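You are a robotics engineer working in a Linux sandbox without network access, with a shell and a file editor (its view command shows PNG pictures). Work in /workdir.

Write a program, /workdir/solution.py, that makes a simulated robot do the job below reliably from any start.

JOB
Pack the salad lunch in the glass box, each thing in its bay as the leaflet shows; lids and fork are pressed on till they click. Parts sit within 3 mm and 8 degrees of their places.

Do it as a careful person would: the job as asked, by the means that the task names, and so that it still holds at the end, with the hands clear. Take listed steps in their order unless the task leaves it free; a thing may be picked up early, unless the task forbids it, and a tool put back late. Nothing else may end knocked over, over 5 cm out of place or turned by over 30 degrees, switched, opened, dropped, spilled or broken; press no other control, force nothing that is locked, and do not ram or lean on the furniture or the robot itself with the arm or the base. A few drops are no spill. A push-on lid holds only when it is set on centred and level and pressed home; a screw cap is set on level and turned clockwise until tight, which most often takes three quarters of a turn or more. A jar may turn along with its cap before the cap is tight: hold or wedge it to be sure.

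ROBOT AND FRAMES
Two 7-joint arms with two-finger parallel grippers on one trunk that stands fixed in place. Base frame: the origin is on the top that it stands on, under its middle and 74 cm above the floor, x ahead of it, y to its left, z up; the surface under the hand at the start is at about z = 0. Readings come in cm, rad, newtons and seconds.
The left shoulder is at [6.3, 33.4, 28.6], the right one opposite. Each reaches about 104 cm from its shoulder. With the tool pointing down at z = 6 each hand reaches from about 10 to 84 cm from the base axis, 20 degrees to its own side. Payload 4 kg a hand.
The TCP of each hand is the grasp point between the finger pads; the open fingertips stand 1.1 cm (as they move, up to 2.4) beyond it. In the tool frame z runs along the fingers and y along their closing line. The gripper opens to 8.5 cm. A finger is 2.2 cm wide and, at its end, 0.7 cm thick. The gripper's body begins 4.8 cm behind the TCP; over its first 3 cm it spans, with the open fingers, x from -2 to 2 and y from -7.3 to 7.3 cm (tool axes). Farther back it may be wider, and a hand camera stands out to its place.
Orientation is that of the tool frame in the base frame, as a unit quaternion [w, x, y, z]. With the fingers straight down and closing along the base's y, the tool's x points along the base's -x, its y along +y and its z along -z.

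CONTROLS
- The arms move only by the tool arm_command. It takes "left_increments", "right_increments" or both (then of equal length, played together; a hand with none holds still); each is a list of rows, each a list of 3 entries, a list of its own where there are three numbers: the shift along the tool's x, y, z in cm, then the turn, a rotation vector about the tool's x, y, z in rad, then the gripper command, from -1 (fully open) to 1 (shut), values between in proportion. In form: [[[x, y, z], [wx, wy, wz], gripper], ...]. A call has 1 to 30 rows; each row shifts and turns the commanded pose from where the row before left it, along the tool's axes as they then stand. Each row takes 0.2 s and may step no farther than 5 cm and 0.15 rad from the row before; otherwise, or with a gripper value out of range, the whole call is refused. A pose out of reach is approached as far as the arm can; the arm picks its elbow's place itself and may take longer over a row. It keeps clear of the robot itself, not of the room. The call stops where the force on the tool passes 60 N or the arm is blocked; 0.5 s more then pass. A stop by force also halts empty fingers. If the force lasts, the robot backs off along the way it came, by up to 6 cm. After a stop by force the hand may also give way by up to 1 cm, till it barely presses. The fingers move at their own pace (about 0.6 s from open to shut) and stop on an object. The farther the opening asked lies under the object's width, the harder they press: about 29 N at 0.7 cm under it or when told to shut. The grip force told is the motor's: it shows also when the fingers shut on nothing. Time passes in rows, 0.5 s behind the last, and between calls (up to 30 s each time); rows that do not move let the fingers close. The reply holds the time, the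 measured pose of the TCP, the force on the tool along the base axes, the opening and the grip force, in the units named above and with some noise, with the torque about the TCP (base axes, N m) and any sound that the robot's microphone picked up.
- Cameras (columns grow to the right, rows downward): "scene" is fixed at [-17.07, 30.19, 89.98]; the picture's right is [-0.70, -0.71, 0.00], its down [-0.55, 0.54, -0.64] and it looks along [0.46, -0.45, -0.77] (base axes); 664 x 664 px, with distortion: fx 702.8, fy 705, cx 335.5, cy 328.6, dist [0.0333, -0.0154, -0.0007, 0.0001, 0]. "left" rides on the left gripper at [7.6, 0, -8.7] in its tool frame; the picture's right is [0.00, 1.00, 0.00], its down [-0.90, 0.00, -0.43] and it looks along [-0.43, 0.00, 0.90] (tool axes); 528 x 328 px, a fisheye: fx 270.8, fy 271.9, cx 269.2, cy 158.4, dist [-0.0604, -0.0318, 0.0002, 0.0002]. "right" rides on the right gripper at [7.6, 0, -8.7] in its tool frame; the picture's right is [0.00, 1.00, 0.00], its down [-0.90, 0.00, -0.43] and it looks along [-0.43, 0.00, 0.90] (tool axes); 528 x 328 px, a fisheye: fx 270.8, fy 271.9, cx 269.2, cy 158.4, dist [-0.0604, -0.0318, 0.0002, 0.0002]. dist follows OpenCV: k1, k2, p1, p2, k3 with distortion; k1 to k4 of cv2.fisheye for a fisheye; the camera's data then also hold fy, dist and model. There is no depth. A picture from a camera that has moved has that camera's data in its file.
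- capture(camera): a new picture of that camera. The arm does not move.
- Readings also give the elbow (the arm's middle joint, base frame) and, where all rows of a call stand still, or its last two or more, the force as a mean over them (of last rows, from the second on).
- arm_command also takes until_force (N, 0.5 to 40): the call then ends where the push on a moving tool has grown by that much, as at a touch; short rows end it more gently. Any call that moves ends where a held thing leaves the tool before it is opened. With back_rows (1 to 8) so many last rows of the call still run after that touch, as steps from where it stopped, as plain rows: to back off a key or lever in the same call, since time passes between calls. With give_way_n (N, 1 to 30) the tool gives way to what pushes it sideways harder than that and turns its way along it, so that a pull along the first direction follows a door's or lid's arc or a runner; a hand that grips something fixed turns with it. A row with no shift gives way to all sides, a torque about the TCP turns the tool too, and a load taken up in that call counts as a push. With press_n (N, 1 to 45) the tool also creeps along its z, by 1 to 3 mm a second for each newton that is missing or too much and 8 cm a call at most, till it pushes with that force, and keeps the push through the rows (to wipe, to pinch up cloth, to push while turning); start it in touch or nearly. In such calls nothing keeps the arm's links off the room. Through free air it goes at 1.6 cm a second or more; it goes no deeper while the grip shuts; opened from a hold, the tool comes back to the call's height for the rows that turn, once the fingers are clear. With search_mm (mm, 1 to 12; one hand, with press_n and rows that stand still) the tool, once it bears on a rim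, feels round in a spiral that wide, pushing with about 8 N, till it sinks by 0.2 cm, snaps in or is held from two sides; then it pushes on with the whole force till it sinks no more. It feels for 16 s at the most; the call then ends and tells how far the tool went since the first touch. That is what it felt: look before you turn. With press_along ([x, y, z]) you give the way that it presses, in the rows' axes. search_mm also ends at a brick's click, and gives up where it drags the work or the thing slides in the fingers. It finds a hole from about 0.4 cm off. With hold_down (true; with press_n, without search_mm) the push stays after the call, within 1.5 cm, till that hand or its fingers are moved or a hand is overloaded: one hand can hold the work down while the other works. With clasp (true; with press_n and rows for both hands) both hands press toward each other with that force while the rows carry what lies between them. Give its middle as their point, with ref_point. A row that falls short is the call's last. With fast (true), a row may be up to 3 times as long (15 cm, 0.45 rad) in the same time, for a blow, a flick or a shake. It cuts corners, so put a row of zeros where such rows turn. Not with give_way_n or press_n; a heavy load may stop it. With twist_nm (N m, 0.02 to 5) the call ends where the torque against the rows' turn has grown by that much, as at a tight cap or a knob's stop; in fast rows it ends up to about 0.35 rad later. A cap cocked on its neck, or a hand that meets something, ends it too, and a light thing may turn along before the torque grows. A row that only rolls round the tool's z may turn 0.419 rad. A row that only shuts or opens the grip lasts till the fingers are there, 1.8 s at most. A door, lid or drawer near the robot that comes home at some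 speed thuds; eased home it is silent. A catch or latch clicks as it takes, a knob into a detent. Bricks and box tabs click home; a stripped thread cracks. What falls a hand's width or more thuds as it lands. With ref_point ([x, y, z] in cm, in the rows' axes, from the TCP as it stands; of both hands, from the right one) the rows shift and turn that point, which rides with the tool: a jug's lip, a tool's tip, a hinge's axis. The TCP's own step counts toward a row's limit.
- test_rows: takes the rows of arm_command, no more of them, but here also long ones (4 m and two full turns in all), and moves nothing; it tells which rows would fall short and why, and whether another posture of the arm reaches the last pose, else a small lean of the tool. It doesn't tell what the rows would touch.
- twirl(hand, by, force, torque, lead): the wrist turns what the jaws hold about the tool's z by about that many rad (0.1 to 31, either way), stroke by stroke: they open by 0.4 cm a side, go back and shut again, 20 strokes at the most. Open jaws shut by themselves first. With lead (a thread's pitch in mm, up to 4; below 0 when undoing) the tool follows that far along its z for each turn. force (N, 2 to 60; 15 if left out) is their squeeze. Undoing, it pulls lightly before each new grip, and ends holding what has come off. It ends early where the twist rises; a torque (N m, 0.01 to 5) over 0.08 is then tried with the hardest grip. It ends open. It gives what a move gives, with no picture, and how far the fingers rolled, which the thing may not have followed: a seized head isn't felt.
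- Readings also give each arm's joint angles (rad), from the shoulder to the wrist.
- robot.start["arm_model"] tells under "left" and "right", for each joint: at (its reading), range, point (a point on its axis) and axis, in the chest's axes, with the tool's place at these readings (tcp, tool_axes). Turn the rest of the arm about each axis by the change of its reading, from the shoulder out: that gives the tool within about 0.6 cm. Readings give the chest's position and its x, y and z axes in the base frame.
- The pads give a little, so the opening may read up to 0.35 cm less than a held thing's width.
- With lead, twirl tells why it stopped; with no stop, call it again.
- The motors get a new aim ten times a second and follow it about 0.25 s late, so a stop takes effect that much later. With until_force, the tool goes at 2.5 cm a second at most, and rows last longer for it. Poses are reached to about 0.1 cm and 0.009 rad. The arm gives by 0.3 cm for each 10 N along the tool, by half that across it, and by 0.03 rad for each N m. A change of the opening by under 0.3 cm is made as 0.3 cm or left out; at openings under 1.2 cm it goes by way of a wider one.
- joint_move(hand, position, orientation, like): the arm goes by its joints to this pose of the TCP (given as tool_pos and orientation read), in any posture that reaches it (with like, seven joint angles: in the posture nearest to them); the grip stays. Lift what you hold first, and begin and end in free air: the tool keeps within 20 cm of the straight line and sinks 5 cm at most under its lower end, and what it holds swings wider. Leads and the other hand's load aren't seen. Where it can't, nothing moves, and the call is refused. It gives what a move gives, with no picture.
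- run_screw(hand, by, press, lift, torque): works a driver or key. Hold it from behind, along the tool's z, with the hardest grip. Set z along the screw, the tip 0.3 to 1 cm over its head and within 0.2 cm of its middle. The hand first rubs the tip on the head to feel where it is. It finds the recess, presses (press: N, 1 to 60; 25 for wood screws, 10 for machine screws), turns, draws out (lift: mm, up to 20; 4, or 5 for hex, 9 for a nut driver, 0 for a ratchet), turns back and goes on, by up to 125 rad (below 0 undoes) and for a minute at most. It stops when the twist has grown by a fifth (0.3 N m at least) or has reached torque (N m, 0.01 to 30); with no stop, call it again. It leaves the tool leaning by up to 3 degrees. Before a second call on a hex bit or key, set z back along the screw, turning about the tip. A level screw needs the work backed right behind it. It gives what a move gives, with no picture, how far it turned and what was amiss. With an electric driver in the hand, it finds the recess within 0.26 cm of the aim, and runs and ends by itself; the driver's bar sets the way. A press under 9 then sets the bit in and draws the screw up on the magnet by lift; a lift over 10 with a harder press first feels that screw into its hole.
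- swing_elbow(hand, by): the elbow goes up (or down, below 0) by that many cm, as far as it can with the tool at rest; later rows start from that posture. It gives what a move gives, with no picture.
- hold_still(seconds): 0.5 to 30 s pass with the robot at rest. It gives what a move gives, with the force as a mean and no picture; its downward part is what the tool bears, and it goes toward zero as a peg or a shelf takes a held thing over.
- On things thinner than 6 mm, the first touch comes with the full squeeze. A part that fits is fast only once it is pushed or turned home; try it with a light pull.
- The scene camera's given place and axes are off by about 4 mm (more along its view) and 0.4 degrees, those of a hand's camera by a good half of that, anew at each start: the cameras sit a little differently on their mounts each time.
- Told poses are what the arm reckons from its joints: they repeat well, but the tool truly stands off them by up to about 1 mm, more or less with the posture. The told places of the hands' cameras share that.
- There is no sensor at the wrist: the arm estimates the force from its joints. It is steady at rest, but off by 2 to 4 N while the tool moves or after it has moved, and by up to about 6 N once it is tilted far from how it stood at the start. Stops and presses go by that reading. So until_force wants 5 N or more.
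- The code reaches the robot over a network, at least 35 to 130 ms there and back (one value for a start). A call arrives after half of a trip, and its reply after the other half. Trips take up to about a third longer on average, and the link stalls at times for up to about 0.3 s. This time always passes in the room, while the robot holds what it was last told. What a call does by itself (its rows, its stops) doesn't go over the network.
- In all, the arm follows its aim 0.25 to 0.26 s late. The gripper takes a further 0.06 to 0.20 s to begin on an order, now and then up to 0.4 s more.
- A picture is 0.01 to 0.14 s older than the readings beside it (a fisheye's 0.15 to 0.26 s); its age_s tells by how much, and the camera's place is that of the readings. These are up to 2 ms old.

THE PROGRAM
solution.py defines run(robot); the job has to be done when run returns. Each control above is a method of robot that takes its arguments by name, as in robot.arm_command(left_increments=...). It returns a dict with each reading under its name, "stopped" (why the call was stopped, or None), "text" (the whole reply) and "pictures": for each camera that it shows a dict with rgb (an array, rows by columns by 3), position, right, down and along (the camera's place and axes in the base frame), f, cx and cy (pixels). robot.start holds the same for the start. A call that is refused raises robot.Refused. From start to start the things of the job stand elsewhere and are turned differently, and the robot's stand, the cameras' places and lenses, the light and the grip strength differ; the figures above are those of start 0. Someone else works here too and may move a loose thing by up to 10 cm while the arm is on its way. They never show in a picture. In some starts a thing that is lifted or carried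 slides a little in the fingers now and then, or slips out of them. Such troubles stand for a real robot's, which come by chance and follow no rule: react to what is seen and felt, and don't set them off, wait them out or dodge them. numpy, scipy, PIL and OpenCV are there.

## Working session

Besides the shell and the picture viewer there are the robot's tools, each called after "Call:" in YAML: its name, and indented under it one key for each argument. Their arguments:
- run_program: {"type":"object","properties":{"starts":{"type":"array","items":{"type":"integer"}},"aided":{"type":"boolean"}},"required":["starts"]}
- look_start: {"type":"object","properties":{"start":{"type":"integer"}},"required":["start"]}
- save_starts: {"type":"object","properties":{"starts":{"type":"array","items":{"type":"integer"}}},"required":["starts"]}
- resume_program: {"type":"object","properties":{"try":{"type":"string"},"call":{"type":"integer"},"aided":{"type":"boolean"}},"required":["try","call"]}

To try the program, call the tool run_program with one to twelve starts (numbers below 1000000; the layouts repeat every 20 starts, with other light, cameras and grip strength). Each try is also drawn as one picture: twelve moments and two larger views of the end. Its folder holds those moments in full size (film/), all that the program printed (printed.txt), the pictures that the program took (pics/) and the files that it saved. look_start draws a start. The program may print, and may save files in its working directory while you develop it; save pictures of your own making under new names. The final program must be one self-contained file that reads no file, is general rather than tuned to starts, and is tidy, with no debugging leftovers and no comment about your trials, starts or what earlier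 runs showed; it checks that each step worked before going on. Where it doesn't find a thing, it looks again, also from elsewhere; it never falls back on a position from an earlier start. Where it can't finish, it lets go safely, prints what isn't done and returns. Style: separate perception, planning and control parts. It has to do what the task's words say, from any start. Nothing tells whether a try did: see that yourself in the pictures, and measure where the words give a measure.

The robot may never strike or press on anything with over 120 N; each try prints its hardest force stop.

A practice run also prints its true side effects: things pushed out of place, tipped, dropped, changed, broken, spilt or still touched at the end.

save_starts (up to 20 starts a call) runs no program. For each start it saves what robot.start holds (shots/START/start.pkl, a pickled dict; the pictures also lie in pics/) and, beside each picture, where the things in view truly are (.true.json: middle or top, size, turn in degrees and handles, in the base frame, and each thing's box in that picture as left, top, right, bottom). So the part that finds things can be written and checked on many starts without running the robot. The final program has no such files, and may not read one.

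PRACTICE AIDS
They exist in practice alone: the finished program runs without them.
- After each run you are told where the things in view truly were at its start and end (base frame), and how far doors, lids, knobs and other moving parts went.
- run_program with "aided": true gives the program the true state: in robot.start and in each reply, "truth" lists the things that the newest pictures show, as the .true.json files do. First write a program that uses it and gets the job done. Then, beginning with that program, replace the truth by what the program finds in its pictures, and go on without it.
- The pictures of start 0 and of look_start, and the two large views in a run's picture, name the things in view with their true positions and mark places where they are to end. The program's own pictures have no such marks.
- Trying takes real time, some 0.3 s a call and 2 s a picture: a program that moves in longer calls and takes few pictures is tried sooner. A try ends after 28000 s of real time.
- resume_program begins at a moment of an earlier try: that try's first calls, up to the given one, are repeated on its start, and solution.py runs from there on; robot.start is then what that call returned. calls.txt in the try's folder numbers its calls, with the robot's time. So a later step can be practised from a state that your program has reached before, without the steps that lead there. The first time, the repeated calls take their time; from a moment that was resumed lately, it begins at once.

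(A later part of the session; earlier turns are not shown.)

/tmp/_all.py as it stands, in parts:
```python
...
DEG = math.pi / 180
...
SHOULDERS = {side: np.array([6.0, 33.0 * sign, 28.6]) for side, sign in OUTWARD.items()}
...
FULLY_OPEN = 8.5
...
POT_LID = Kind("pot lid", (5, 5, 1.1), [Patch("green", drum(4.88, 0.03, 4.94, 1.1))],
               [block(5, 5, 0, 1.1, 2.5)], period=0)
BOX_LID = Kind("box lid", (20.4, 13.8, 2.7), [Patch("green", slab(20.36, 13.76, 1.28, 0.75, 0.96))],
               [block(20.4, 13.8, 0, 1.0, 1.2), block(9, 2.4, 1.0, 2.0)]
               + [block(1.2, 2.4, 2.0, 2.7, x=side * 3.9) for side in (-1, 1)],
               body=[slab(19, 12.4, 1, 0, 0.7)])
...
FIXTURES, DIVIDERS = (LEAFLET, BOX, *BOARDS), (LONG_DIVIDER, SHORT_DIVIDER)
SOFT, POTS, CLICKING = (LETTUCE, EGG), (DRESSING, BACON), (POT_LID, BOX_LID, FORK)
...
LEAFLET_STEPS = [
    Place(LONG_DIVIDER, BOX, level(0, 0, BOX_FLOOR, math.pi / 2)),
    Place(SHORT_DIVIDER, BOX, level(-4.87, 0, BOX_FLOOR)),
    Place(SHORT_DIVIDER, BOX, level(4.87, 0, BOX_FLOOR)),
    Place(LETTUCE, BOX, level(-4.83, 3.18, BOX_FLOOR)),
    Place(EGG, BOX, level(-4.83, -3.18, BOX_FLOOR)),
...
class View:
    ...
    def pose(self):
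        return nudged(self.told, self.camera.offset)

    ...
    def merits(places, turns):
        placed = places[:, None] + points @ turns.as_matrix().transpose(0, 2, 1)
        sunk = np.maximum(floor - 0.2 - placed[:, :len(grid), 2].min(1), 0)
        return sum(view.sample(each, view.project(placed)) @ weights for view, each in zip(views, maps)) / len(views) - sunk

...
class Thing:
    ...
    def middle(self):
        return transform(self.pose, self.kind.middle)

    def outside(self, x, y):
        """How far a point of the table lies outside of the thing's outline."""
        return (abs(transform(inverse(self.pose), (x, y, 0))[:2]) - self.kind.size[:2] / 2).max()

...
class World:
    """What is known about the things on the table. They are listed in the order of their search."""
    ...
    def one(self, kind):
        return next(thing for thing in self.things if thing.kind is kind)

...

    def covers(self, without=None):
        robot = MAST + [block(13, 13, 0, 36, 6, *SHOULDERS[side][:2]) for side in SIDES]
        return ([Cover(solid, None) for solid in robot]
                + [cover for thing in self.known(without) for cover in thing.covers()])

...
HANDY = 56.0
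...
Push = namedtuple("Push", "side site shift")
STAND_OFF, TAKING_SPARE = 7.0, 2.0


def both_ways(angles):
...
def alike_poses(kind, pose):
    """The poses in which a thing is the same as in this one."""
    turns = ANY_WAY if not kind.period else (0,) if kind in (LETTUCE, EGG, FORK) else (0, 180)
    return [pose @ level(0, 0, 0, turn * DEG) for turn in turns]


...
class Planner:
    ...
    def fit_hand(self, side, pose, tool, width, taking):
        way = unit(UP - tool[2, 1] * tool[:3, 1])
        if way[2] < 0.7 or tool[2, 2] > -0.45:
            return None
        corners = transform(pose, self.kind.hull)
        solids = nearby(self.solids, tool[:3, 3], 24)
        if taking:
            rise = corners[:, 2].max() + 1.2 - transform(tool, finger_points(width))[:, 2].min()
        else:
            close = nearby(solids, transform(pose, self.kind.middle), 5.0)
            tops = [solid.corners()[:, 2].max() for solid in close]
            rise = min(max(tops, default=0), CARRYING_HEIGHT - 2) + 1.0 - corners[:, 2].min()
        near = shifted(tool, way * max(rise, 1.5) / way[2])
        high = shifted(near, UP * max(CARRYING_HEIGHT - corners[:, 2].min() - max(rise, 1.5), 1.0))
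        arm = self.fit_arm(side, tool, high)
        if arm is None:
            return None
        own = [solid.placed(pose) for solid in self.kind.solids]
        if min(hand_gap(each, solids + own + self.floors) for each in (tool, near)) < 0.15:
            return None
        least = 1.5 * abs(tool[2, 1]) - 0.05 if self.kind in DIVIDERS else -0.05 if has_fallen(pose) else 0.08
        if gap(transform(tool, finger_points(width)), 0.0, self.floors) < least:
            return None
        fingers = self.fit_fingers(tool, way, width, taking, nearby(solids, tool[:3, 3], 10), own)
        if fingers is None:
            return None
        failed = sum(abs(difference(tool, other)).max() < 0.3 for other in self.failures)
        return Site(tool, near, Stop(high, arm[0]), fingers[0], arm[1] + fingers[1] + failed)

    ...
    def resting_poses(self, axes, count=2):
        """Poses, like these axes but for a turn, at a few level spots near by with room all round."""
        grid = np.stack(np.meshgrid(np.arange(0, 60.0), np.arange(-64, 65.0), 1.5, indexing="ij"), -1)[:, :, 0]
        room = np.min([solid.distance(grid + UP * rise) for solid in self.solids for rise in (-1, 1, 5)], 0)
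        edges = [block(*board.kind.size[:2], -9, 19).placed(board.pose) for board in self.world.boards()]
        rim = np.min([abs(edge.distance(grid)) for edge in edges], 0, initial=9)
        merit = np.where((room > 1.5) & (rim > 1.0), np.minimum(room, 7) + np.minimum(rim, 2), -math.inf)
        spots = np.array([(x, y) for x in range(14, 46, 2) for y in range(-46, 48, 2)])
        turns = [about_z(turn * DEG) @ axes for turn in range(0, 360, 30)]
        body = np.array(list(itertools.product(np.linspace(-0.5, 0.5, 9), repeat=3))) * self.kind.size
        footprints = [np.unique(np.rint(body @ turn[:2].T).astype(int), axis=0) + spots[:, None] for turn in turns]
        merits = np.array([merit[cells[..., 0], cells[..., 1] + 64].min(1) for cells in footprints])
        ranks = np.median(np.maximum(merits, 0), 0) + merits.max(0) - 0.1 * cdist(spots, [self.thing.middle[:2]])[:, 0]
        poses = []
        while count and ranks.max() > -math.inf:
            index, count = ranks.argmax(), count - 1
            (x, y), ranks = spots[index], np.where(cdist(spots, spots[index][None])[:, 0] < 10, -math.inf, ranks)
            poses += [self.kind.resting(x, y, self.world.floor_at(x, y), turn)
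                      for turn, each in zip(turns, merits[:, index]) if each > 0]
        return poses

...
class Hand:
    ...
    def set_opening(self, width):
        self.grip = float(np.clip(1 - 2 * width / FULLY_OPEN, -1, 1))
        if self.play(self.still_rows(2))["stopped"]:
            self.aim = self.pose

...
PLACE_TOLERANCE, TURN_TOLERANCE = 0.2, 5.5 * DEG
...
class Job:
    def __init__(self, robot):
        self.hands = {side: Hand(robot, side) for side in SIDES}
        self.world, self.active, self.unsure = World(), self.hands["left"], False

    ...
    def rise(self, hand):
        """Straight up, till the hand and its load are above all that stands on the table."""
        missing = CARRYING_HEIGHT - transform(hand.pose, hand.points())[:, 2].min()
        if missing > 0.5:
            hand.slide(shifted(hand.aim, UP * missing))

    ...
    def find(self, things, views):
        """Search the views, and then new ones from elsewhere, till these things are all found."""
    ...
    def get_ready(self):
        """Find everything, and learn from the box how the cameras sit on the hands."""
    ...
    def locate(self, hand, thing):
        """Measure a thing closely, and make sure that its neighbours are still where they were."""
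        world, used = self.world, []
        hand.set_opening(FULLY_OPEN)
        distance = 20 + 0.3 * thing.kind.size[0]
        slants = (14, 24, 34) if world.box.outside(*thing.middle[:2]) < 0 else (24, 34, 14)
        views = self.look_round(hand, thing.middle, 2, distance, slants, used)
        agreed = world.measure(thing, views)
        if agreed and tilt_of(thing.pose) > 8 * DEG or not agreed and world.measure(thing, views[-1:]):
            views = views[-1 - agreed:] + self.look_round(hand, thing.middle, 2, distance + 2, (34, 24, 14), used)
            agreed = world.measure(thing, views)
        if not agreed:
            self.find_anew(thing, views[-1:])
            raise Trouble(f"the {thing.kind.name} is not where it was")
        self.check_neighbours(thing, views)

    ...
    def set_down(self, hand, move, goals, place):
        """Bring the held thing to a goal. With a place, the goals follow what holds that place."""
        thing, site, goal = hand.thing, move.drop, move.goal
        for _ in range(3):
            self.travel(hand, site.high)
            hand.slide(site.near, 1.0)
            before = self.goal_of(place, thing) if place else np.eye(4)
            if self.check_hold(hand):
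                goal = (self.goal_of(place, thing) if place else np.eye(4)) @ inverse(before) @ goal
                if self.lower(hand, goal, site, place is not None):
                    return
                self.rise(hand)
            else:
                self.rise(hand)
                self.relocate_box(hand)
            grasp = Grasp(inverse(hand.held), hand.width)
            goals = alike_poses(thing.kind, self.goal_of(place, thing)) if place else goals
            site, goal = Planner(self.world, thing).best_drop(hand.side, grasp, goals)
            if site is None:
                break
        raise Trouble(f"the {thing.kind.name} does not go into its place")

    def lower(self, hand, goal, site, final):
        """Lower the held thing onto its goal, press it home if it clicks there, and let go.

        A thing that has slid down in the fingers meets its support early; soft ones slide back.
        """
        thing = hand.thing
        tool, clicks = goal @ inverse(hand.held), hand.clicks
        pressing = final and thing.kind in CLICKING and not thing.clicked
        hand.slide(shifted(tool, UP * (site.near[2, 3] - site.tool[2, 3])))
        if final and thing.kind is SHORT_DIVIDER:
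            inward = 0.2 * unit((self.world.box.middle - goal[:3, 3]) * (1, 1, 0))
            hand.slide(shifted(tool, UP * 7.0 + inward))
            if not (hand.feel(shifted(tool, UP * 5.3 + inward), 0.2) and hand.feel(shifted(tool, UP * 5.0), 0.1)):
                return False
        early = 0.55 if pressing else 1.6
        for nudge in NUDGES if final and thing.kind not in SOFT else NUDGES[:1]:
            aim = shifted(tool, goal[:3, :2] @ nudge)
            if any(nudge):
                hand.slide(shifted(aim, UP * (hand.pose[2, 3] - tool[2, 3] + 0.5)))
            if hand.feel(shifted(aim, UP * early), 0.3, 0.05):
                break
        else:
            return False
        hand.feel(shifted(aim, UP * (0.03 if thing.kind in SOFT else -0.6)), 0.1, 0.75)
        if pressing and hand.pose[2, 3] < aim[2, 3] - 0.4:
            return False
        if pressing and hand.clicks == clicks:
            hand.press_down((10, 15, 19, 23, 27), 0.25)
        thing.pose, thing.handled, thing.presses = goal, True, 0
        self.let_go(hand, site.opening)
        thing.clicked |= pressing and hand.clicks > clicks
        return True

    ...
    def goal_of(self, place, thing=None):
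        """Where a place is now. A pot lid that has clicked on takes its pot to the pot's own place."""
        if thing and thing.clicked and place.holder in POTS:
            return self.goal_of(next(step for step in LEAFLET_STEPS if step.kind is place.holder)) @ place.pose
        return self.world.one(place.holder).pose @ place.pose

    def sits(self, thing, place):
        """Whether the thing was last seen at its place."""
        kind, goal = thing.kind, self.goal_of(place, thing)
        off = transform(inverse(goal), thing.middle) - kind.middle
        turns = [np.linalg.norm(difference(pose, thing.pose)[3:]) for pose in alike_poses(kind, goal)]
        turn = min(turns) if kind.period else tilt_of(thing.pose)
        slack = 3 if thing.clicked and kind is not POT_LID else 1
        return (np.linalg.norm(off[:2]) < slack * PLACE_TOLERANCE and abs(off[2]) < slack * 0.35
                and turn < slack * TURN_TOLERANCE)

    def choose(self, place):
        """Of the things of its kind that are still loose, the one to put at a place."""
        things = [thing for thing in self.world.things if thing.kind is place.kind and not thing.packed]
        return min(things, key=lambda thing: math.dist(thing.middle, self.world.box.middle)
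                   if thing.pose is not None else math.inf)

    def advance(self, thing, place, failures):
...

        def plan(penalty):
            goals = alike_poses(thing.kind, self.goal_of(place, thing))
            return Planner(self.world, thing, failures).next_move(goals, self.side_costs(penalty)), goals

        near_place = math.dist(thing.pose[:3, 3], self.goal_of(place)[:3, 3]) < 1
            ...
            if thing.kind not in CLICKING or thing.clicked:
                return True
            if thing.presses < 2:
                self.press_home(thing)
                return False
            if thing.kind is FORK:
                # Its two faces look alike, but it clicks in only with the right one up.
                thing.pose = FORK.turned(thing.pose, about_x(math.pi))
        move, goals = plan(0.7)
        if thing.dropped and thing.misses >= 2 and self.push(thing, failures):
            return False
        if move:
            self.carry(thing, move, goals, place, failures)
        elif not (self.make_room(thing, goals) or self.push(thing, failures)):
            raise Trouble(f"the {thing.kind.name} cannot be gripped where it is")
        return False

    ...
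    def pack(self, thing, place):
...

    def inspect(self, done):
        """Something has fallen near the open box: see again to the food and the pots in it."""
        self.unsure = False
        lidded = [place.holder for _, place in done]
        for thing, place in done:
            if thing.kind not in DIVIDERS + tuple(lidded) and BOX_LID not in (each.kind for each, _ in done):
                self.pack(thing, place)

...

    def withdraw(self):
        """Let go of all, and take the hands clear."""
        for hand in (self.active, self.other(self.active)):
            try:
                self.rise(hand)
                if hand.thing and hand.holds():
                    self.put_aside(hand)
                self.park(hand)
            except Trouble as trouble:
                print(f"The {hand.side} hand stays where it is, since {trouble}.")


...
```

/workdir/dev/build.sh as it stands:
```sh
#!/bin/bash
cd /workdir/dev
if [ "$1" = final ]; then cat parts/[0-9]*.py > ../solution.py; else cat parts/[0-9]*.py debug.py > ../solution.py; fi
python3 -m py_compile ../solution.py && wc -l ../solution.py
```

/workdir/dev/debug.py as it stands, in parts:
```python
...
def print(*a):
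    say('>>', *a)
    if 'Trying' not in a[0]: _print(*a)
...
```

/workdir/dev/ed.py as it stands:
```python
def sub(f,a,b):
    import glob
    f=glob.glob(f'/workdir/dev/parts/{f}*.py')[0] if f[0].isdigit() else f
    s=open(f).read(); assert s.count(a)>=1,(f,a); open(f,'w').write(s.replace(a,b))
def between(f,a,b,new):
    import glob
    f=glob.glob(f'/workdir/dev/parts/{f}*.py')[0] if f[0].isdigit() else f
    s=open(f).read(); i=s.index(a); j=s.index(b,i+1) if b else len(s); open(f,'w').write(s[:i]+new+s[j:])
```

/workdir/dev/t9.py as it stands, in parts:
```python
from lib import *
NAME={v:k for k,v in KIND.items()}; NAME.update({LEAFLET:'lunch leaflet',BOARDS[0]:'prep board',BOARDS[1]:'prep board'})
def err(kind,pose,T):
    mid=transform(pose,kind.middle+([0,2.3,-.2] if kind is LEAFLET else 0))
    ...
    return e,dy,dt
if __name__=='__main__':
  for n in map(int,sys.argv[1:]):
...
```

```bash
cd /workdir/dev; cat > /tmp/e.py <<'E'
from ed import *
sub('43','''        if way[2] < 0.7 or tool[2, 2] > -0.45:
            return None
''','''        capping = self.kind is POT_LID and not taking and self.world.box.outside(*pose[:2, 3]) < 0
        if way[2] < 0.7 or -tool[2, 2] < math.cos(CAPPING_LEAN if capping else GREATEST_LEAN):
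            return None
''')
sub('43','STAND_OFF, TAKING_SPARE = 7.0, 2.0\n','STAND_OFF, TAKING_SPARE = 7.0, 2.0\nGREATEST_LEAN, CAPPING_LEAN = 63 * DEG, 10 * DEG\n')
sub('43','''        ranks = np.median(np.maximum(merits, 0), 0) + merits.max(0) - 0.1 * cdist(spots, [self.thing.middle[:2]])[:, 0]
        poses = []
''','''        ways = cdist(spots, [self.thing.middle[:2]])[:, 0]
        reaches = cdist(spots, [shoulder[:2] for shoulder in SHOULDERS.values()])
        awkward = np.maximum(0.5 * (28 - reaches), 0.2 * (reaches - HANDY)).clip(0).sum(1)
        ranks = np.median(np.maximum(merits, 0), 0) + merits.max(0) - awkward - np.where(ways < 4, 9, 0.1 * ways)
        poses = []
''')
sub('43','at a few level spots near by with room all round.','at a few handy, level spots with room all round.')
sub('70','''        pressing = final and thing.kind in CLICKING and not thing.clicked
''','''        seating = final and thing.kind in CLICKING and not thing.clicked
        pressing = seating and thing.kind is not POT_LID
''')
sub('70','early = 0.55 if pressing else 1.6','early = 0.55 if seating else 1.6')
sub('70','thing.clicked |= pressing and hand.clicks > clicks','thing.clicked |= seating and hand.clicks > clicks')
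sub('70','''        """Lower the held thing onto its goal, press it home if it clicks there, and let go.

        A thing that has slid down in the fingers meets its support early; soft ones slide back.
''','''        """Lower the held thing onto its goal, press it home if it clicks there, and let go.

        A thing that has slid down in the fingers meets its support early; soft ones slide back.
        A pot lid is left lying on its pot, since pressing it in the grip would drag the pot aside.
''')
sub('70','''            self.rise(hand)
            hand.set_opening(FULLY_OPEN)
            self.find([thing], self.look_round''','''            hand.set_opening(hand.width + 0.7)
            self.rise(hand)
            hand.set_opening(FULLY_OPEN)
            self.find([thing], self.look_round''')
sub('70','''        slack = 3 if thing.clicked and kind is not POT_LID else 1
        return (np.linalg.norm(off[:2]) < slack * PLACE_TOLERANCE and abs(off[2]) < slack * 0.35
                and turn < slack * TURN_TOLERANCE)
''','''        slack = 3 if thing.clicked and kind is not POT_LID else 1
        reach = 1.0 if kind is POT_LID and not thing.clicked else slack * PLACE_TOLERANCE
        return np.linalg.norm(off[:2]) < reach and abs(off[2]) < slack * 0.35 and turn < slack * TURN_TOLERANCE
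''')
sub('70','''        """Whether the thing was last seen at its place."""
''','''        """Whether the thing was last seen at its place. A pot lid that lies level near by is on its pot."""
''')
sub('70','''
        def plan(penalty):
            goals = alike_poses(thing.kind, self.goal_of(place, thing))
''','''        if self.unsure and not self.world.in_box(thing):
            self.inspect()

        def plan(penalty):
            astray = thing.kind is POT_LID and not thing.clicked and self.world.in_box(thing)
            goals = [] if astray else alike_poses(thing.kind, self.goal_of(place, thing))
''')
sub('70','''        move, goals = plan(0.7)
''','''        move, goals = plan(0.7)
        self.unsure |= not goals
''')
between('70','    def inspect(self','    def withdraw(','''    def inspect(self):
        """Something has gone astray at the open box: see again to the food and the pots in it."""
        self.unsure = False
        covered = [place.holder for _, place in self.done if place.kind is POT_LID]
        if not self.world.one(BOX_LID).packed:
            for thing, place in self.done:
                if thing.kind not in DIVIDERS + tuple(covered):
                    self.pack(thing, place)

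    def run(self):
        try:
            self.get_ready()
            for place in LEAFLET_STEPS:
                thing = self.choose(place)
                self.pack(thing, place)
                self.done.append((thing, place))
            print("The lunch is packed.")
        except Trouble as trouble:
            missing = ", ".join(place.kind.name for place in LEAFLET_STEPS[len(self.done):])
            print(f"Giving up, since {trouble}. Not packed: {missing}.")
        self.withdraw()

''')
sub('70','''self.world, self.active, self.unsure = World(), self.hands["left"], False''','''self.world, self.active, self.done, self.unsure = World(), self.hands["left"], [], False''')
sub('70','slants = (14, 24, 34) if world.box.outside(*thing.middle[:2]) < 0 else','slants = (14, 24, 34) if world.in_box(thing) else')
sub('25','''    def covers(self, without=None):''','''    def in_box(self, thing):
        return self.box.outside(*thing.middle[:2]) < 0

    def covers(self, without=None):''')
E
python3 - < /tmp/e.py; ./build.sh; cat t12.py par.sh; cat lib.py | head -60
```

```text
2271 ../solution.py
from t9 import *
for n in map(int,sys.argv[1:]):
    vs,cams,T=ready(n,True); W=World(); V=[v for v in vs if v.label!='start']; used=[]
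    for th in W.things:
        ts=[t for t in T[NAME[th.kind]] if not any(t is u for u in used) and (th.kind not in BOARDS or t['size'][0]==th.kind.size[0])]
        t=ts[0]; used.append(t); th.t=t; th.pose=tpose(t)@frame((0,-2.3*(th.kind is LEAFLET),0))
        if th.kind in BOARDS or th.kind is BOX: th.pose[2,3]=0
    for th in W.things:
        if th.t['tilt']>0: W.measure(th,best_views(V,th.middle,4))
        elif th.kind not in FIXTURES: th.pose[2,3]=1.2*(th.pose[2,3]>.6)
    W.rails=[DIVIDER_RAIL.placed(t.pose) for t in W.things if t.kind in DIVIDERS]
    out=[]; t0=time.time()
    for pl in LEAFLET_STEPS:
        th=min([t for t in W.things if t.kind is pl.kind and not t.packed],key=lambda t:math.dist(t.middle,W.box.middle))
        goals=alike_poses(th.kind,W.one(pl.holder).pose@pl.pose); s=''
        for k in range(4):
            m=Planner(W,th).next_move(goals,{'left':0,'right':0})
            if m is None: s+='**NONE'; th.pose=goals[0]; break
            s+=f"{m.side[0]}{m.grasp.cost+m.pick.cost:.1f}+{m.drop.cost:.1f}"; th.pose=m.goal
            if any(m.goal is g for g in goals): break
            s+='>'
        th.packed=True; out.append(s)
    print(n,f'{time.time()-t0:.0f}s',' '.join(out))
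#!/bin/bash
export OMP_NUM_THREADS=1
(python3 $1 0 1 2 3 4 5 6 7 8 9 > /tmp/o1 2>&1 &  python3 $1 10 11 12 13 14 15 16 17 18 19 > /tmp/o2 2>&1; wait); cat /tmp/o1 /tmp/o2
import glob, pickle, sys, os, time
_src=''.join(open(f).read() for f in sorted(glob.glob('/workdir/dev/parts/[0-9]*.py')))
open('/tmp/_all.py','w').write(_src)
exec(compile(_src,'/tmp/_all.py','exec'))
np.set_printoptions(precision=3,suppress=True,linewidth=200)
def load(n):
    d=pickle.load(open(f'/workdir/dev/data/{n}.pkl','rb')); cams={s:Camera() for s in SIDES}; vs=[]
    for e in d['log']:
        v=View(e['pic'],cams[e['side']],e['tool'],e['opening']); v.label=e['label']; v.side=e['side']; vs.append(v)
        ps=postures(v.side,v.tool)
        if ps and v.label=='survey': v.covers=[Cover(q,None) for q in arm_solids(v.side,ps[0].joints)[:4]]
    T={}
    for t in d['truth']: T.setdefault(t['name'],[]).append(t)
    return vs,cams,T
def tpose(t):
    c=t['centre']; return level(c[0],c[1],c[2]-t['size'][2]/2,t['yaw']*DEG)
def ortho(v,pose,xr,yr,res,img=None):
    xs=np.arange(xr[0],xr[1],1/res); ys=np.arange(yr[1],yr[0],-1/res)
    P=transform(pose,np.stack(np.broadcast_arrays(xs[None,:],ys[:,None],0.),-1)); uv=v.project(P).astype(np.float32)
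    return cv2.remap(v.rgb if img is None else img,uv[...,0],uv[...,1],cv2.INTER_CUBIC)
def mont(ims,cols,f='/tmp/m.png',labels=None):
    ims=[np.ascontiguousarray(np.clip(i if i.ndim==3 else np.dstack([i]*3),0,255).astype(np.uint8)) for i in ims]
    h=max(i.shape[0] for i in ims)+2;w=max(i.shape[1] for i in ims)+2
    M=np.zeros((h*((len(ims)+cols-1)//cols),w*cols,3),np.uint8)
    for k,i in enumerate(ims):
        if labels: cv2.putText(i,str(labels[k]),(3,12),0,.42,(255,0,255),1)
        M[k//cols*h:k//cols*h+i.shape[0],k%cols*w:k%cols*w+i.shape[1]]=i
    cv2.imwrite(f,M[:,:,::-1])
def crop(v,p,r,size,img=None):
    uv=v.project(np.array(p,float)); s=size/(2*r)
    return cv2.warpAffine(v.rgb if img is None else img,np.array([[s,0,size/2-s*uv[0]],[0,s,size/2-s*uv[1]]]),(size,size),flags=cv2.INTER_CUBIC)
KIND={'glass lunch box':BOX,'long divider':LONG_DIVIDER,'short divider':SHORT_DIVIDER,'lettuce chunk':LETTUCE,'boiled egg half':EGG,'dressing pot':DRESSING,'bacon pot':BACON,'pot lid':POT_LID,'lunch box lid':BOX_LID,'travel fork':FORK}
def ready(n,cal=True,keep=None):
    vs,cams,T=load(n); T['_box']={}
    for s in SIDES:
        cams[s].balance([v for v in vs if v.side==s and v.label=='survey'])
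        if cal: T['_box'][s]=calibrate(cams[s],tpose(T['glass lunch box'][0]),[v for v in vs if v.side==s and v.label=='box'],[])
    for v in vs: v.layers={}
    if keep: vs=[v for v in vs if v.label in keep]
    return vs,cams,T
def tcovers(T,me):
    return [Cover(s.placed(tpose(t)),KIND[k].patches[0].material) for k in KIND if k!='glass lunch box' for t in T[k] if t is not me for s in KIND[k].solids]
def draw(v,kind,pose,r=None,size=240,covers=[],gain=1):
    mid=transform(pose,kind.middle); uv=v.project(mid)
    if r is None: r=1.25*abs(v.project(transform(pose,kind.hull))-uv).max()
    im=np.clip(crop(v,mid,r,size)*float(gain),0,255).astype(np.uint8); s=size/(2*r)
    for p in kind.patches_at(pose):
        e=find_edges(p,pose,v,covers,2)
        if e is None: continue
        for q,o,w in zip(v.project(e.points),e.offsets,e.strengths):
            x,y=((q-uv)*s+size/2).round().astype(int); g=w*math.exp(-(o/1.1)**2)
            cv2.circle(im,(x,y),1,(0,0,255) if g>.5 else (255,0,0),-1)
    return im
```

```bash
cd /workdir/dev; time ./par.sh t12.py
```

```text
0 22s l0.2+0.0 l0.1+0.0 l0.1+0.0 l0.0+0.8 r0.2+0.9 l0.6+0.2 l0.9+0.2 r0.6+0.8 r0.9+0.0>l0.3+0.8 r0.1+0.0 r0.7+0.4
1 17s l0.1+0.0 l0.1+0.0 l0.1+0.0 l1.0+0.8 r0.2+0.9 l0.5+0.2 l0.6+0.2 l0.5+0.8 l0.3+0.8 r0.1+0.0 r1.3+0.7
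2 21s l0.1+0.1 l0.3+0.0 l0.1+0.0 l0.1+1.1 r0.4+0.8 r0.5+0.2 l0.5+0.3 l0.0+0.8 l0.3+0.8 r0.0+0.0 l1.2+1.1
3 16s l0.2+0.0 l0.3+0.0 l0.3+0.0 l0.1+0.8 r0.3+0.9 l0.5+0.2 l0.7+0.3 l0.4+0.8 l0.8+0.8 l0.2+0.0 l1.5+1.2
4 19s l0.1+0.1 l0.2+0.1 l0.2+0.2 l0.0+0.9 l0.3+1.0 l1.5+0.0>r0.5+0.2 r0.5+0.2 l0.4+0.8 l0.6+1.0 r0.1+0.0 r1.4+0.7
5 16s l0.2+0.0 l0.3+0.0 l0.3+0.0 r0.2+0.8 r0.2+0.8 l0.5+0.3 l0.5+0.4 l0.1+0.8 l0.8+0.8 r0.2+0.0 r1.3+0.7
6 18s l0.1+0.0 l0.1+0.0 l0.1+0.0 l0.0+0.8 l0.3+1.0 l0.5+0.2 l0.6+0.2 l1.3+0.0>l0.0+0.8 l1.2+0.8 r0.2+0.0 r1.3+0.7
7 19s l0.2+0.0 l0.1+0.0 l0.1+0.0 r0.0+1.0 l1.3+0.0>l0.4+0.9 r0.5+0.2 l1.0+0.2 r1.4+0.0>l0.3+0.8 r0.6+0.8 r0.0+0.0 r1.0+0.5
8 14s l0.3+0.0 l0.3+0.1 l0.3+0.0 l1.4+1.2 r0.5+0.9 r0.5+0.2 r0.5+0.2 l0.0+0.9 l0.2+0.9 r0.0+0.0 r1.9+1.0
9 14s l0.2+0.0 r0.1+0.0 l0.1+0.0 r0.3+0.9 r0.2+0.9 r0.5+0.4 l0.9+0.2 r1.6+0.0>l0.3+0.8 r0.6+0.8 r0.0+0.0 r0.8+0.4
10 15s l0.2+0.0 l0.2+0.0 l0.2+0.0 r0.3+0.8 r0.2+0.9 l0.5+0.2 r0.5+0.2 l0.1+0.8 l1.2+0.8 r0.1+0.0 r0.8+0.4
11 23s l0.1+0.1 l0.3+0.0 l0.1+0.0 l2.4+1.0 r0.8+0.8 l0.5+0.3 l2.7+0.0>l1.5+0.0>l0.5+0.2 l0.0+0.8 l0.3+0.8 r0.0+0.0 l1.2+0.7
12 20s l0.3+0.0 l0.3+0.0 l0.3+0.1 l0.0+1.0 r0.4+0.9 r0.5+0.2 r0.8+0.3 l0.4+0.8 l0.7+0.9 r0.1+0.0 l1.2+1.0
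13 14s l0.3+0.0 l0.3+0.0 l0.3+0.0 l0.1+0.9 r0.4+1.1 l0.5+0.2 l0.6+0.2 l0.7+0.8 l1.3+0.8 l0.3+0.0 r1.0+0.4
14 28s l0.2+0.0 l0.3+0.0 l0.3+0.0 r0.3+0.8 r0.3+0.9 r3.9+0.0>r2.3+0.2>l0.7+0.2 l0.5+0.2 l0.2+0.8 l0.7+0.8 l0.2+0.0 r1.3+0.7
15 16s l0.1+0.1 l0.3+0.0 l0.1+0.1 r0.3+0.8 r0.5+0.8 l0.5+0.2 l0.5+0.3 l0.0+0.8 l0.3+0.9 r0.1+0.0 l1.4+0.8
16 17s l0.2+0.1 l0.3+0.0 l0.3+0.0 r0.1+0.8 r0.2+0.9 l0.5+0.3 l0.5+0.2 l0.4+0.8 l0.8+0.8 r0.4+0.0 r1.8+0.7
17 14s l0.0+0.1 l0.3+0.0 l0.1+0.0 l0.0+1.0 r0.5+0.9 l0.5+0.2 r0.5+0.2 l0.0+0.8 l0.3+0.8 r0.0+0.0 l1.0+0.8
18 18s l0.1+0.1 l0.2+0.1 l0.2+0.1 l0.7+0.9 r0.5+0.9 l0.5+0.2 l0.5+0.3 l0.8+0.0>l0.0+0.8 l0.6+0.9 r0.1+0.0 l1.5+1.0
19 12s l0.1+0.0 l0.2+0.0 l0.2+0.1 l0.1+0.8 r0.2+0.9 l0.5+0.2 l0.5+0.3 l0.2+0.8 l0.6+0.9 r0.0+0.0 l1.3+0.7
real	3m6.322s
user	6m7.073s
sys	0m0.716s
```

Call:
run_program:
  starts: [23,27,30,31,32,33,34,35,38,39]
  aided: true

```text
start 23: the program ran to its end; ended at 1003 s after 504 calls; force stops 0; side effects: none; picture: runs/029_start23/film.png
truly, at the start (base frame, cm): glass lunch box middle [28.4, 4.7, 3.2], turned -162.0 degrees; long divider middle [30.6, 46.3, 3.6], turned -8.0 degrees; short divider middle [29.9, 41.0, 3.6], turned -8.0 degrees; short divider middle [29.2, 35.7, 3.6], turned -8.0 degrees; lettuce chunk middle [37.0, 26.6, 3.1], turned -44.0 degrees; boiled egg half middle [22.8, 23.4, 2.3], turned -3.0 degrees; dressing pot middle [18.1, -11.0, 2.9], turned -90.0 degrees; bacon pot middle [20.0, -26.6, 2.9], turned -1.0 degrees; pot lid middle [8.1, -23.4, 0.6], turned -155.0 degrees; pot lid middle [18.1, -34.6, 1.8], turned -90.0 degrees; lunch box lid middle [31.7, -23.0, 2.6], turned -90.0 degrees; travel fork middle [19.6, 42.0, 1.7], turned -95.0 degrees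; lunch leaflet middle [54.4, 4.9, 13.3], turned -90.0 degrees; prep board middle [27.3, 36.1, 1.1], turned -98.0 degrees; prep board middle [26.9, -23.0, 0.6], turned -90.0 degrees
truly, at the end (base frame, cm): glass lunch box middle [28.4, 4.7, 3.2], turned -162.0 degrees; short divider middle [23.8, 3.2, 3.1], turned 18.0 degrees; dressing pot middle [24.7, 0.1, 2.4], turned -28.0 degrees; bacon pot middle [22.8, 6.1, 2.4], turned -45.0 degrees; lunch box lid middle [28.4, 4.7, 7.1], turned 18.0 degrees; travel fork middle [28.4, 4.7, 8.2], turned -162.0 degrees; prep board middle [27.3, 36.1, 1.1], turned -98.0 degrees
The lunch is packed.

start 27: the program ran to its end; ended at 1145 s after 594 calls; force stops 0; side effects: none; picture: runs/029_start27/film.png
truly, at the start (base frame, cm): glass lunch box middle [29.1, -9.4, 3.2], turned 9.0 degrees; long divider middle [33.9, 28.5, 3.6], turned 0.0 degrees; short divider middle [33.9, 23.2, 3.6], turned 0.0 degrees; short divider middle [33.9, 17.9, 3.6], turned 0.0 degrees; lettuce chunk middle [37.5, 6.2, 3.1], turned -108.0 degrees; boiled egg half middle [26.0, 2.7, 1.8], turned 125.0 degrees; dressing pot middle [41.8, -26.3, 2.9], turned -178.0 degrees; bacon pot middle [25.8, -32.8, 2.9], turned 69.0 degrees; pot lid middle [16.6, -40.1, 0.6], turned -47.0 degrees; pot lid middle [23.1, -49.6, 1.8], turned -90.0 degrees; lunch box lid middle [39.2, -48.1, 2.6], turned 151.0 degrees; travel fork middle [23.1, 32.6, 1.7], turned 74.0 degrees; lunch leaflet middle [58.5, -5.4, 13.3], turned -86.0 degrees; prep board middle [31.9, -38.0, 0.6], turned -90.0 degrees
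truly, at the end (base frame, cm): glass lunch box middle [29.1, -9.4, 3.2], turned 9.0 degrees; long divider middle [29.1, -9.4, 3.1], turned -81.0 degrees; short divider middle [24.3, -10.2, 3.1], turned -170.0 degrees; boiled egg half middle [33.3, -5.5, 1.8], turned -170.0 degrees; dressing pot middle [24.7, -13.4, 2.4], turned -4.0 degrees; bacon pot middle [23.7, -7.1, 2.4], turned -2.0 degrees; pot lid middle [24.7, -13.4, 3.9], turned 6.0 degrees; pot lid middle [23.7, -7.1, 3.9], turned 68.0 degrees; lunch box lid middle [29.1, -9.4, 7.1], turned -170.0 degrees; travel fork middle [29.1, -9.4, 8.2], turned -171.0 degrees; prep board middle [31.9, -38.0, 0.6], turned -90.0 degrees
The lunch is packed.

start 30: the program ran to its end; ended at 1169 s after 570 calls; force stops 0; side effects: none; picture: runs/029_start30/film.png
truly, at the start (base frame, cm): glass lunch box middle [32.4, 0.4, 3.2], turned 7.0 degrees; long divider middle [33.8, 38.5, 3.6], turned 0.0 degrees; short divider middle [33.9, 33.2, 3.6], turned 0.0 degrees; short divider middle [33.9, 27.9, 3.6], turned 0.0 degrees; lettuce chunk middle [40.2, 22.7, 3.1], turned -113.0 degrees; boiled egg half middle [26.4, 17.4, 2.3], turned 73.0 degrees; dressing pot middle [23.1, -16.0, 2.9], turned -90.0 degrees; bacon pot middle [43.0, -14.0, 2.9], turned 134.0 degrees; pot lid middle [15.3, -25.3, 0.6], turned -171.0 degrees; pot lid middle [23.1, -39.6, 1.8], turned -90.0 degrees; lunch box lid middle [38.2, -37.7, 2.6], turned -84.0 degrees; travel fork middle [23.0, 24.7, 1.7], turned 177.0 degrees; lunch leaflet middle [59.2, 4.0, 13.3], turned -93.0 degrees; prep board middle [31.9, -28.0, 0.6], turned -90.0 degrees; prep board middle [31.9, 28.0, 1.1], turned -90.0 degrees
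truly, at the end (base frame, cm): glass lunch box middle [32.4, 0.4, 3.2], turned 7.0 degrees; long divider middle [32.4, 0.4, 3.1], turned -83.0 degrees; boiled egg half middle [36.9, 4.0, 1.8], turned -173.0 degrees; bacon pot middle [27.2, 2.9, 2.4], turned 174.0 degrees; pot lid middle [27.2, 2.9, 3.9], turned 64.0 degrees; lunch box lid middle [32.4, 0.4, 7.1], turned 7.0 degrees; travel fork middle [32.4, 0.4, 8.2], turned -173.0 degrees
The lunch is packed.

start 31: the program ran to its end; ended at 1315 s after 650 calls; force stops 0; side effects: none; picture: runs/029_start31/film.png
truly, at the start (base frame, cm): glass lunch box middle [32.8, 11.0, 3.2], turned 13.0 degrees; long divider middle [33.9, 48.5, 3.6], turned 0.0 degrees; short divider middle [33.9, 43.2, 3.6], turned 0.0 degrees; short divider middle [33.9, 37.9, 3.6], turned 0.0 degrees; lettuce chunk middle [45.1, 31.7, 2.7], turned 164.0 degrees; boiled egg half middle [29.9, 32.2, 2.3], turned 163.0 degrees; dressing pot middle [23.1, -6.0, 2.9], turned -90.0 degrees; bacon pot middle [33.1, 0.4, 2.1], turned -27.0 degrees; pot lid middle [15.4, -20.5, 0.6], turned 102.0 degrees; pot lid middle [23.1, -29.6, 1.8], turned -90.0 degrees; lunch box lid middle [43.5, -23.1, 2.6], turned -158.0 degrees; travel fork middle [22.8, 47.5, 1.7], turned -78.0 degrees; prep board middle [31.9, -18.0, 0.6], turned -90.0 degrees; lunch leaflet middle [60.0, 11.6, 13.3], turned -89.0 degrees; prep board middle [31.9, 38.0, 1.1], turned -90.0 degrees
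truly, at the end (base frame, cm): glass lunch box middle [32.7, 10.6, 3.2], turned 16.0 degrees; long divider middle [32.7, 10.6, 3.1], turned -74.0 degrees; short divider middle [28.0, 9.3, 3.1], turned -164.0 degrees; short divider middle [37.4, 11.9, 3.1], turned 16.0 degrees; lettuce chunk middle [38.2, 8.8, 2.6], turned -164.0 degrees; boiled egg half middle [36.6, 15.0, 1.8], turned -164.0 degrees; dressing pot middle [29.9, 5.5, 2.9], turned 24.0 degrees; bacon pot middle [27.3, 12.6, 2.4], turned 166.0 degrees; pot lid middle [29.4, 6.8, 3.2], turned 42.0 degrees; pot lid middle [23.1, -29.6, 1.8], turned -90.0 degrees; lunch box lid middle [43.5, -23.1, 2.6], turned -158.0 degrees; travel fork middle [22.8, 47.5, 1.7], turned -78.0 degrees; prep board middle [31.9, 38.0, 1.1], turned -90.0 degrees
Giving up, since the pot lid cannot be gripped where it is. Not packed: pot lid, pot lid, box lid, fork.

start 32: the program ran to its end; ended at 1329 s after 646 calls; force stops 0; side effects: none; picture: runs/029_start32/film.png
truly, at the start (base frame, cm): glass lunch box middle [22.8, 12.9, 3.2], turned -178.0 degrees; long divider middle [34.8, 47.7, 3.6], turned -2.0 degrees; short divider middle [34.6, 42.4, 3.6], turned -2.0 degrees; short divider middle [34.4, 37.1, 3.6], turned -2.0 degrees; lettuce chunk middle [43.0, 25.7, 3.1], turned 42.0 degrees; boiled egg half middle [24.8, 27.1, 2.3], turned -99.0 degrees; dressing pot middle [40.8, -1.3, 2.3], turned -20.0 degrees; bacon pot middle [22.7, -13.6, 2.9], turned -90.0 degrees; pot lid middle [7.6, -21.6, 0.6], turned 157.0 degrees; pot lid middle [22.7, -29.7, 1.8], turned -90.0 degrees; lunch box lid middle [38.1, -19.3, 2.6], turned 88.0 degrees; travel fork middle [24.2, 42.4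, 1.7], turned -90.0 degrees; lunch leaflet middle [60.0, 12.7, 13.3], turned -90.0 degrees; prep board middle [32.4, 37.3, 1.1], turned -92.0 degrees; prep board middle [31.5, -18.1, 0.6], turned -90.0 degrees
truly, at the end (base frame, cm): glass lunch box middle [22.8, 12.9, 3.2], turned -178.0 degrees; long divider middle [22.8, 12.9, 3.1], turned -88.0 degrees; short divider middle [18.0, 12.7, 3.1], turned 2.0 degrees; lettuce chunk middle [27.8, 10.0, 2.6], turned -178.0 degrees; dressing pot middle [18.0, 9.6, 2.4], turned -37.0 degrees; lunch box lid middle [22.8, 12.9, 7.1], turned -178.0 degrees; travel fork middle [22.8, 12.9, 8.2], turned -178.0 degrees; prep board middle [32.4, 37.3, 1.1], turned -92.0 degrees
The lunch is packed.

start 33: the program ran to its end; ended at 988 s after 515 calls; force stops 0; side effects: none; picture: runs/029_start33/film.png
truly, at the start (base frame, cm): glass lunch box middle [26.0, -4.4, 3.2], turned 0.0 degrees; long divider middle [28.2, 40.7, 3.6], turned 11.0 degrees; short divider middle [29.2, 35.5, 3.6], turned 11.0 degrees; short divider middle [30.2, 30.3, 3.6], turned 11.0 degrees; lettuce chunk middle [38.6, 20.7, 3.1], turned -51.0 degrees; boiled egg half middle [27.2, 25.4, 2.3], turned 15.0 degrees; dressing pot middle [19.7, -17.8, 2.9], turned -76.0 degrees; bacon pot middle [17.9, -24.5, 2.9], turned -89.0 degrees; pot lid middle [18.0, -32.4, 1.8], turned -89.0 degrees; pot lid middle [18.1, -40.6, 1.8], turned -89.0 degrees; lunch box lid middle [31.5, -28.8, 2.6], turned -89.0 degrees; travel fork middle [19.0, 33.1, 1.7], turned -77.0 degrees; lunch leaflet middle [54.2, 2.4, 13.3], turned -89.0 degrees; prep board middle [26.7, -28.9, 0.6], turned -89.0 degrees
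truly, at the end (base frame, cm): glass lunch box middle [26.0, -4.4, 3.2], turned 0.0 degrees; boiled egg half middle [21.2, -7.4, 1.8], turned -1.0 degrees; lunch box lid middle [26.0, -4.4, 7.1], turned 180.0 degrees; travel fork middle [26.0, -4.4, 8.2], turned 0.0 degrees
The lunch is packed.

start 34: the program ran to its end; ended at 1047 s after 546 calls; force stops 0; side effects: none; picture: runs/029_start34/film.png
truly, at the start (base frame, cm): glass lunch box middle [30.4, 4.5, 3.2], turned 1.0 degrees; long divider middle [28.9, 43.5, 3.6], turned 0.0 degrees; short divider middle [28.9, 38.2, 3.6], turned 0.0 degrees; short divider middle [28.9, 32.9, 3.6], turned 0.0 degrees; lettuce chunk middle [31.7, 19.9, 3.1], turned 124.0 degrees; boiled egg half middle [21.7, 24.6, 2.3], turned -15.0 degrees; dressing pot middle [25.2, -4.9, 2.1], turned 9.0 degrees; bacon pot middle [18.1, -18.5, 2.9], turned -90.0 degrees; pot lid middle [-0.4, -22.3, 0.6], turned 90.0 degrees; pot lid middle [19.0, -29.0, 1.8], turned 157.0 degrees; lunch box lid middle [31.7, -23.0, 2.6], turned -90.0 degrees; travel fork middle [18.5, 37.8, 1.7], turned -88.0 degrees; lunch leaflet middle [53.4, 7.6, 13.3], turned -88.0 degrees; prep board middle [26.9, -23.0, 0.6], turned -90.0 degrees; prep board middle [26.9, 33.0, 1.1], turned -90.0 degrees
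truly, at the end (base frame, cm): glass lunch box middle [30.4, 4.5, 3.2], turned 1.0 degrees; long divider middle [30.4, 4.5, 3.1], turned -89.0 degrees; short divider middle [25.5, 4.4, 3.1], turned 1.0 degrees; short divider middle [35.2, 4.5, 3.1], turned 1.0 degrees; lettuce chunk middle [35.2, 1.4, 2.6], turned -180.0 degrees; boiled egg half middle [35.2, 7.6, 1.8], turned -179.0 degrees; dressing pot middle [25.5, 1.2, 2.4], turned 78.0 degrees; bacon pot middle [25.4, 7.6, 2.4], turned 8.0 degrees; pot lid middle [-0.4, -22.3, 0.6], turned 90.0 degrees; pot lid middle [25.5, 1.2, 3.9], turned 131.0 degrees; lunch box lid middle [31.7, -23.0, 2.6], turned -90.0 degrees; travel fork middle [18.5, 37.8, 1.7], turned -88.0 degrees; prep board middle [26.9, 32.9, 1.1], turned -90.0 degrees
Giving up, since a move was refused: it found no way there; nothing moved. Not packed: pot lid, box lid, fork.

start 35: the program ran to its end; ended at 937 s after 488 calls; force stops 0; side effects: none; picture: runs/029_start35/film.png
truly, at the start (base frame, cm): glass lunch box middle [29.0, 11.1, 3.2], turned -98.0 degrees; long divider middle [34.4, 49.4, 3.6], turned -3.0 degrees; short divider middle [34.1, 44.1, 3.6], turned -3.0 degrees; short divider middle [33.8, 38.8, 3.6], turned -3.0 degrees; lettuce chunk middle [30.3, 28.6, 3.1], turned -114.0 degrees; boiled egg half middle [22.8, 31.7, 2.3], turned -105.0 degrees; dressing pot middle [23.1, -6.0, 2.9], turned -90.0 degrees; bacon pot middle [23.1, -13.5, 2.9], turned -90.0 degrees; pot lid middle [15.3, -21.8, 0.6], turned -124.0 degrees; pot lid middle [25.0, -29.7, 1.8], turned -135.0 degrees; lunch box lid middle [36.7, -18.0, 2.6], turned -90.0 degrees; travel fork middle [23.7, 44.3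, 1.7], turned -91.0 degrees; lunch leaflet middle [57.7, 17.6, 13.3], turned -85.0 degrees; prep board middle [31.8, 39.0, 1.1], turned -93.0 degrees; prep board middle [31.9, -18.0, 0.6], turned -90.0 degrees
truly, at the end (base frame, cm): glass lunch box middle [29.0, 11.1, 3.2], turned -98.0 degrees; short divider middle [29.7, 15.9, 3.1], turned -98.0 degrees; lettuce chunk middle [32.8, 15.4, 2.6], turned -99.0 degrees; boiled egg half middle [26.5, 16.4, 1.8], turned -97.0 degrees; lunch box lid middle [29.0, 11.1, 7.1], turned -98.0 degrees; travel fork middle [29.0, 11.1, 8.2], turned -98.0 degrees; prep board middle [31.8, 39.0, 1.1], turned -93.0 degrees
The lunch is packed.

start 38: the program ran to its end; ended at 1033 s after 529 calls; force stops 0; side effects: none; picture: runs/029_start38/film.png
truly, at the start (base frame, cm): glass lunch box middle [25.3, 4.9, 3.2], turned -142.0 degrees; long divider middle [33.9, 43.5, 3.6], turned 0.0 degrees; short divider middle [33.9, 38.2, 3.6], turned 0.0 degrees; short divider middle [33.9, 32.9, 3.6], turned 0.0 degrees; lettuce chunk middle [45.1, 28.8, 2.7], turned -154.0 degrees; boiled egg half middle [29.4, 27.9, 2.3], turned -170.0 degrees; dressing pot middle [23.1, -11.0, 2.9], turned -90.0 degrees; bacon pot middle [24.4, -17.6, 2.9], turned 72.0 degrees; pot lid middle [18.4, -27.3, 1.4], turned 74.0 degrees; pot lid middle [23.1, -34.6, 1.8], turned -90.0 degrees; lunch box lid middle [42.0, -28.8, 2.6], turned 42.0 degrees; travel fork middle [22.5, 40.7, 1.7], turned -92.0 degrees; lunch leaflet middle [60.5, 12.2, 13.3], turned -90.0 degrees; prep board middle [31.9, -23.0, 0.6], turned -90.0 degrees; prep board middle [31.9, 33.0, 1.1], turned -90.0 degrees
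truly, at the end (base frame, cm): glass lunch box middle [25.3, 4.9, 3.2], turned -142.0 degrees; short divider middle [21.4, 1.9, 3.1], turned -142.0 degrees; dressing pot middle [23.4, -0.7, 2.4], turned -19.0 degrees; bacon pot middle [19.5, 4.5, 2.4], turned -179.0 degrees; pot lid middle [23.4, -0.7, 3.9], turned -103.0 degrees; pot lid middle [19.5, 4.5, 3.9], turned 36.0 degrees; lunch box lid middle [25.3, 4.9, 7.1], turned 38.0 degrees; travel fork middle [25.3, 4.9, 8.2], turned -142.0 degrees; prep board middle [31.9, 33.0, 1.1], turned -90.0 degrees
The lunch is packed.

start 39: the program ran to its end; ended at 1067 s after 528 calls; force stops 0; side effects: none; picture: runs/029_start39/film.png
truly, at the start (base frame, cm): glass lunch box middle [26.8, 2.2, 3.2], turned 179.0 degrees; long divider middle [33.9, 43.5, 3.6], turned 0.0 degrees; short divider middle [33.9, 38.2, 3.6], turned 0.0 degrees; short divider middle [33.9, 32.9, 3.6], turned 0.0 degrees; lettuce chunk middle [37.8, 20.8, 3.1], turned 125.0 degrees; boiled egg half middle [29.0, 17.1, 1.3], turned 10.0 degrees; dressing pot middle [23.1, -11.0, 2.9], turned -90.0 degrees; bacon pot middle [24.7, -18.2, 2.9], turned -14.0 degrees; pot lid middle [20.7, -26.6, 1.8], turned -90.0 degrees; pot lid middle [23.1, -34.6, 1.8], turned -90.0 degrees; lunch box lid middle [42.8, -30.9, 2.5], turned -54.0 degrees; travel fork middle [23.3, 43.7, 1.7], turned -106.0 degrees; lunch leaflet middle [58.1, 16.8, 13.3], turned -88.0 degrees; prep board middle [31.9, -23.0, 0.6], turned -90.0 degrees; prep board middle [31.9, 33.0, 1.1], turned -90.0 degrees
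truly, at the end (base frame, cm): glass lunch box middle [26.8, 2.2, 3.2], turned 179.0 degrees; long divider middle [26.8, 2.2, 3.1], turned -91.0 degrees; short divider middle [22.0, 2.3, 3.1], turned -1.0 degrees; lettuce chunk middle [22.0, 5.5, 2.6], turned -1.0 degrees; boiled egg half middle [22.0, -0.9, 1.8], turned -1.0 degrees; lunch box lid middle [26.8, 2.2, 7.1], turned 179.0 degrees; travel fork middle [26.8, 2.2, 8.2], turned 0.0 degrees; prep board middle [31.9, 33.0, 1.1], turned -90.0 degrees
The lunch is packed.
```

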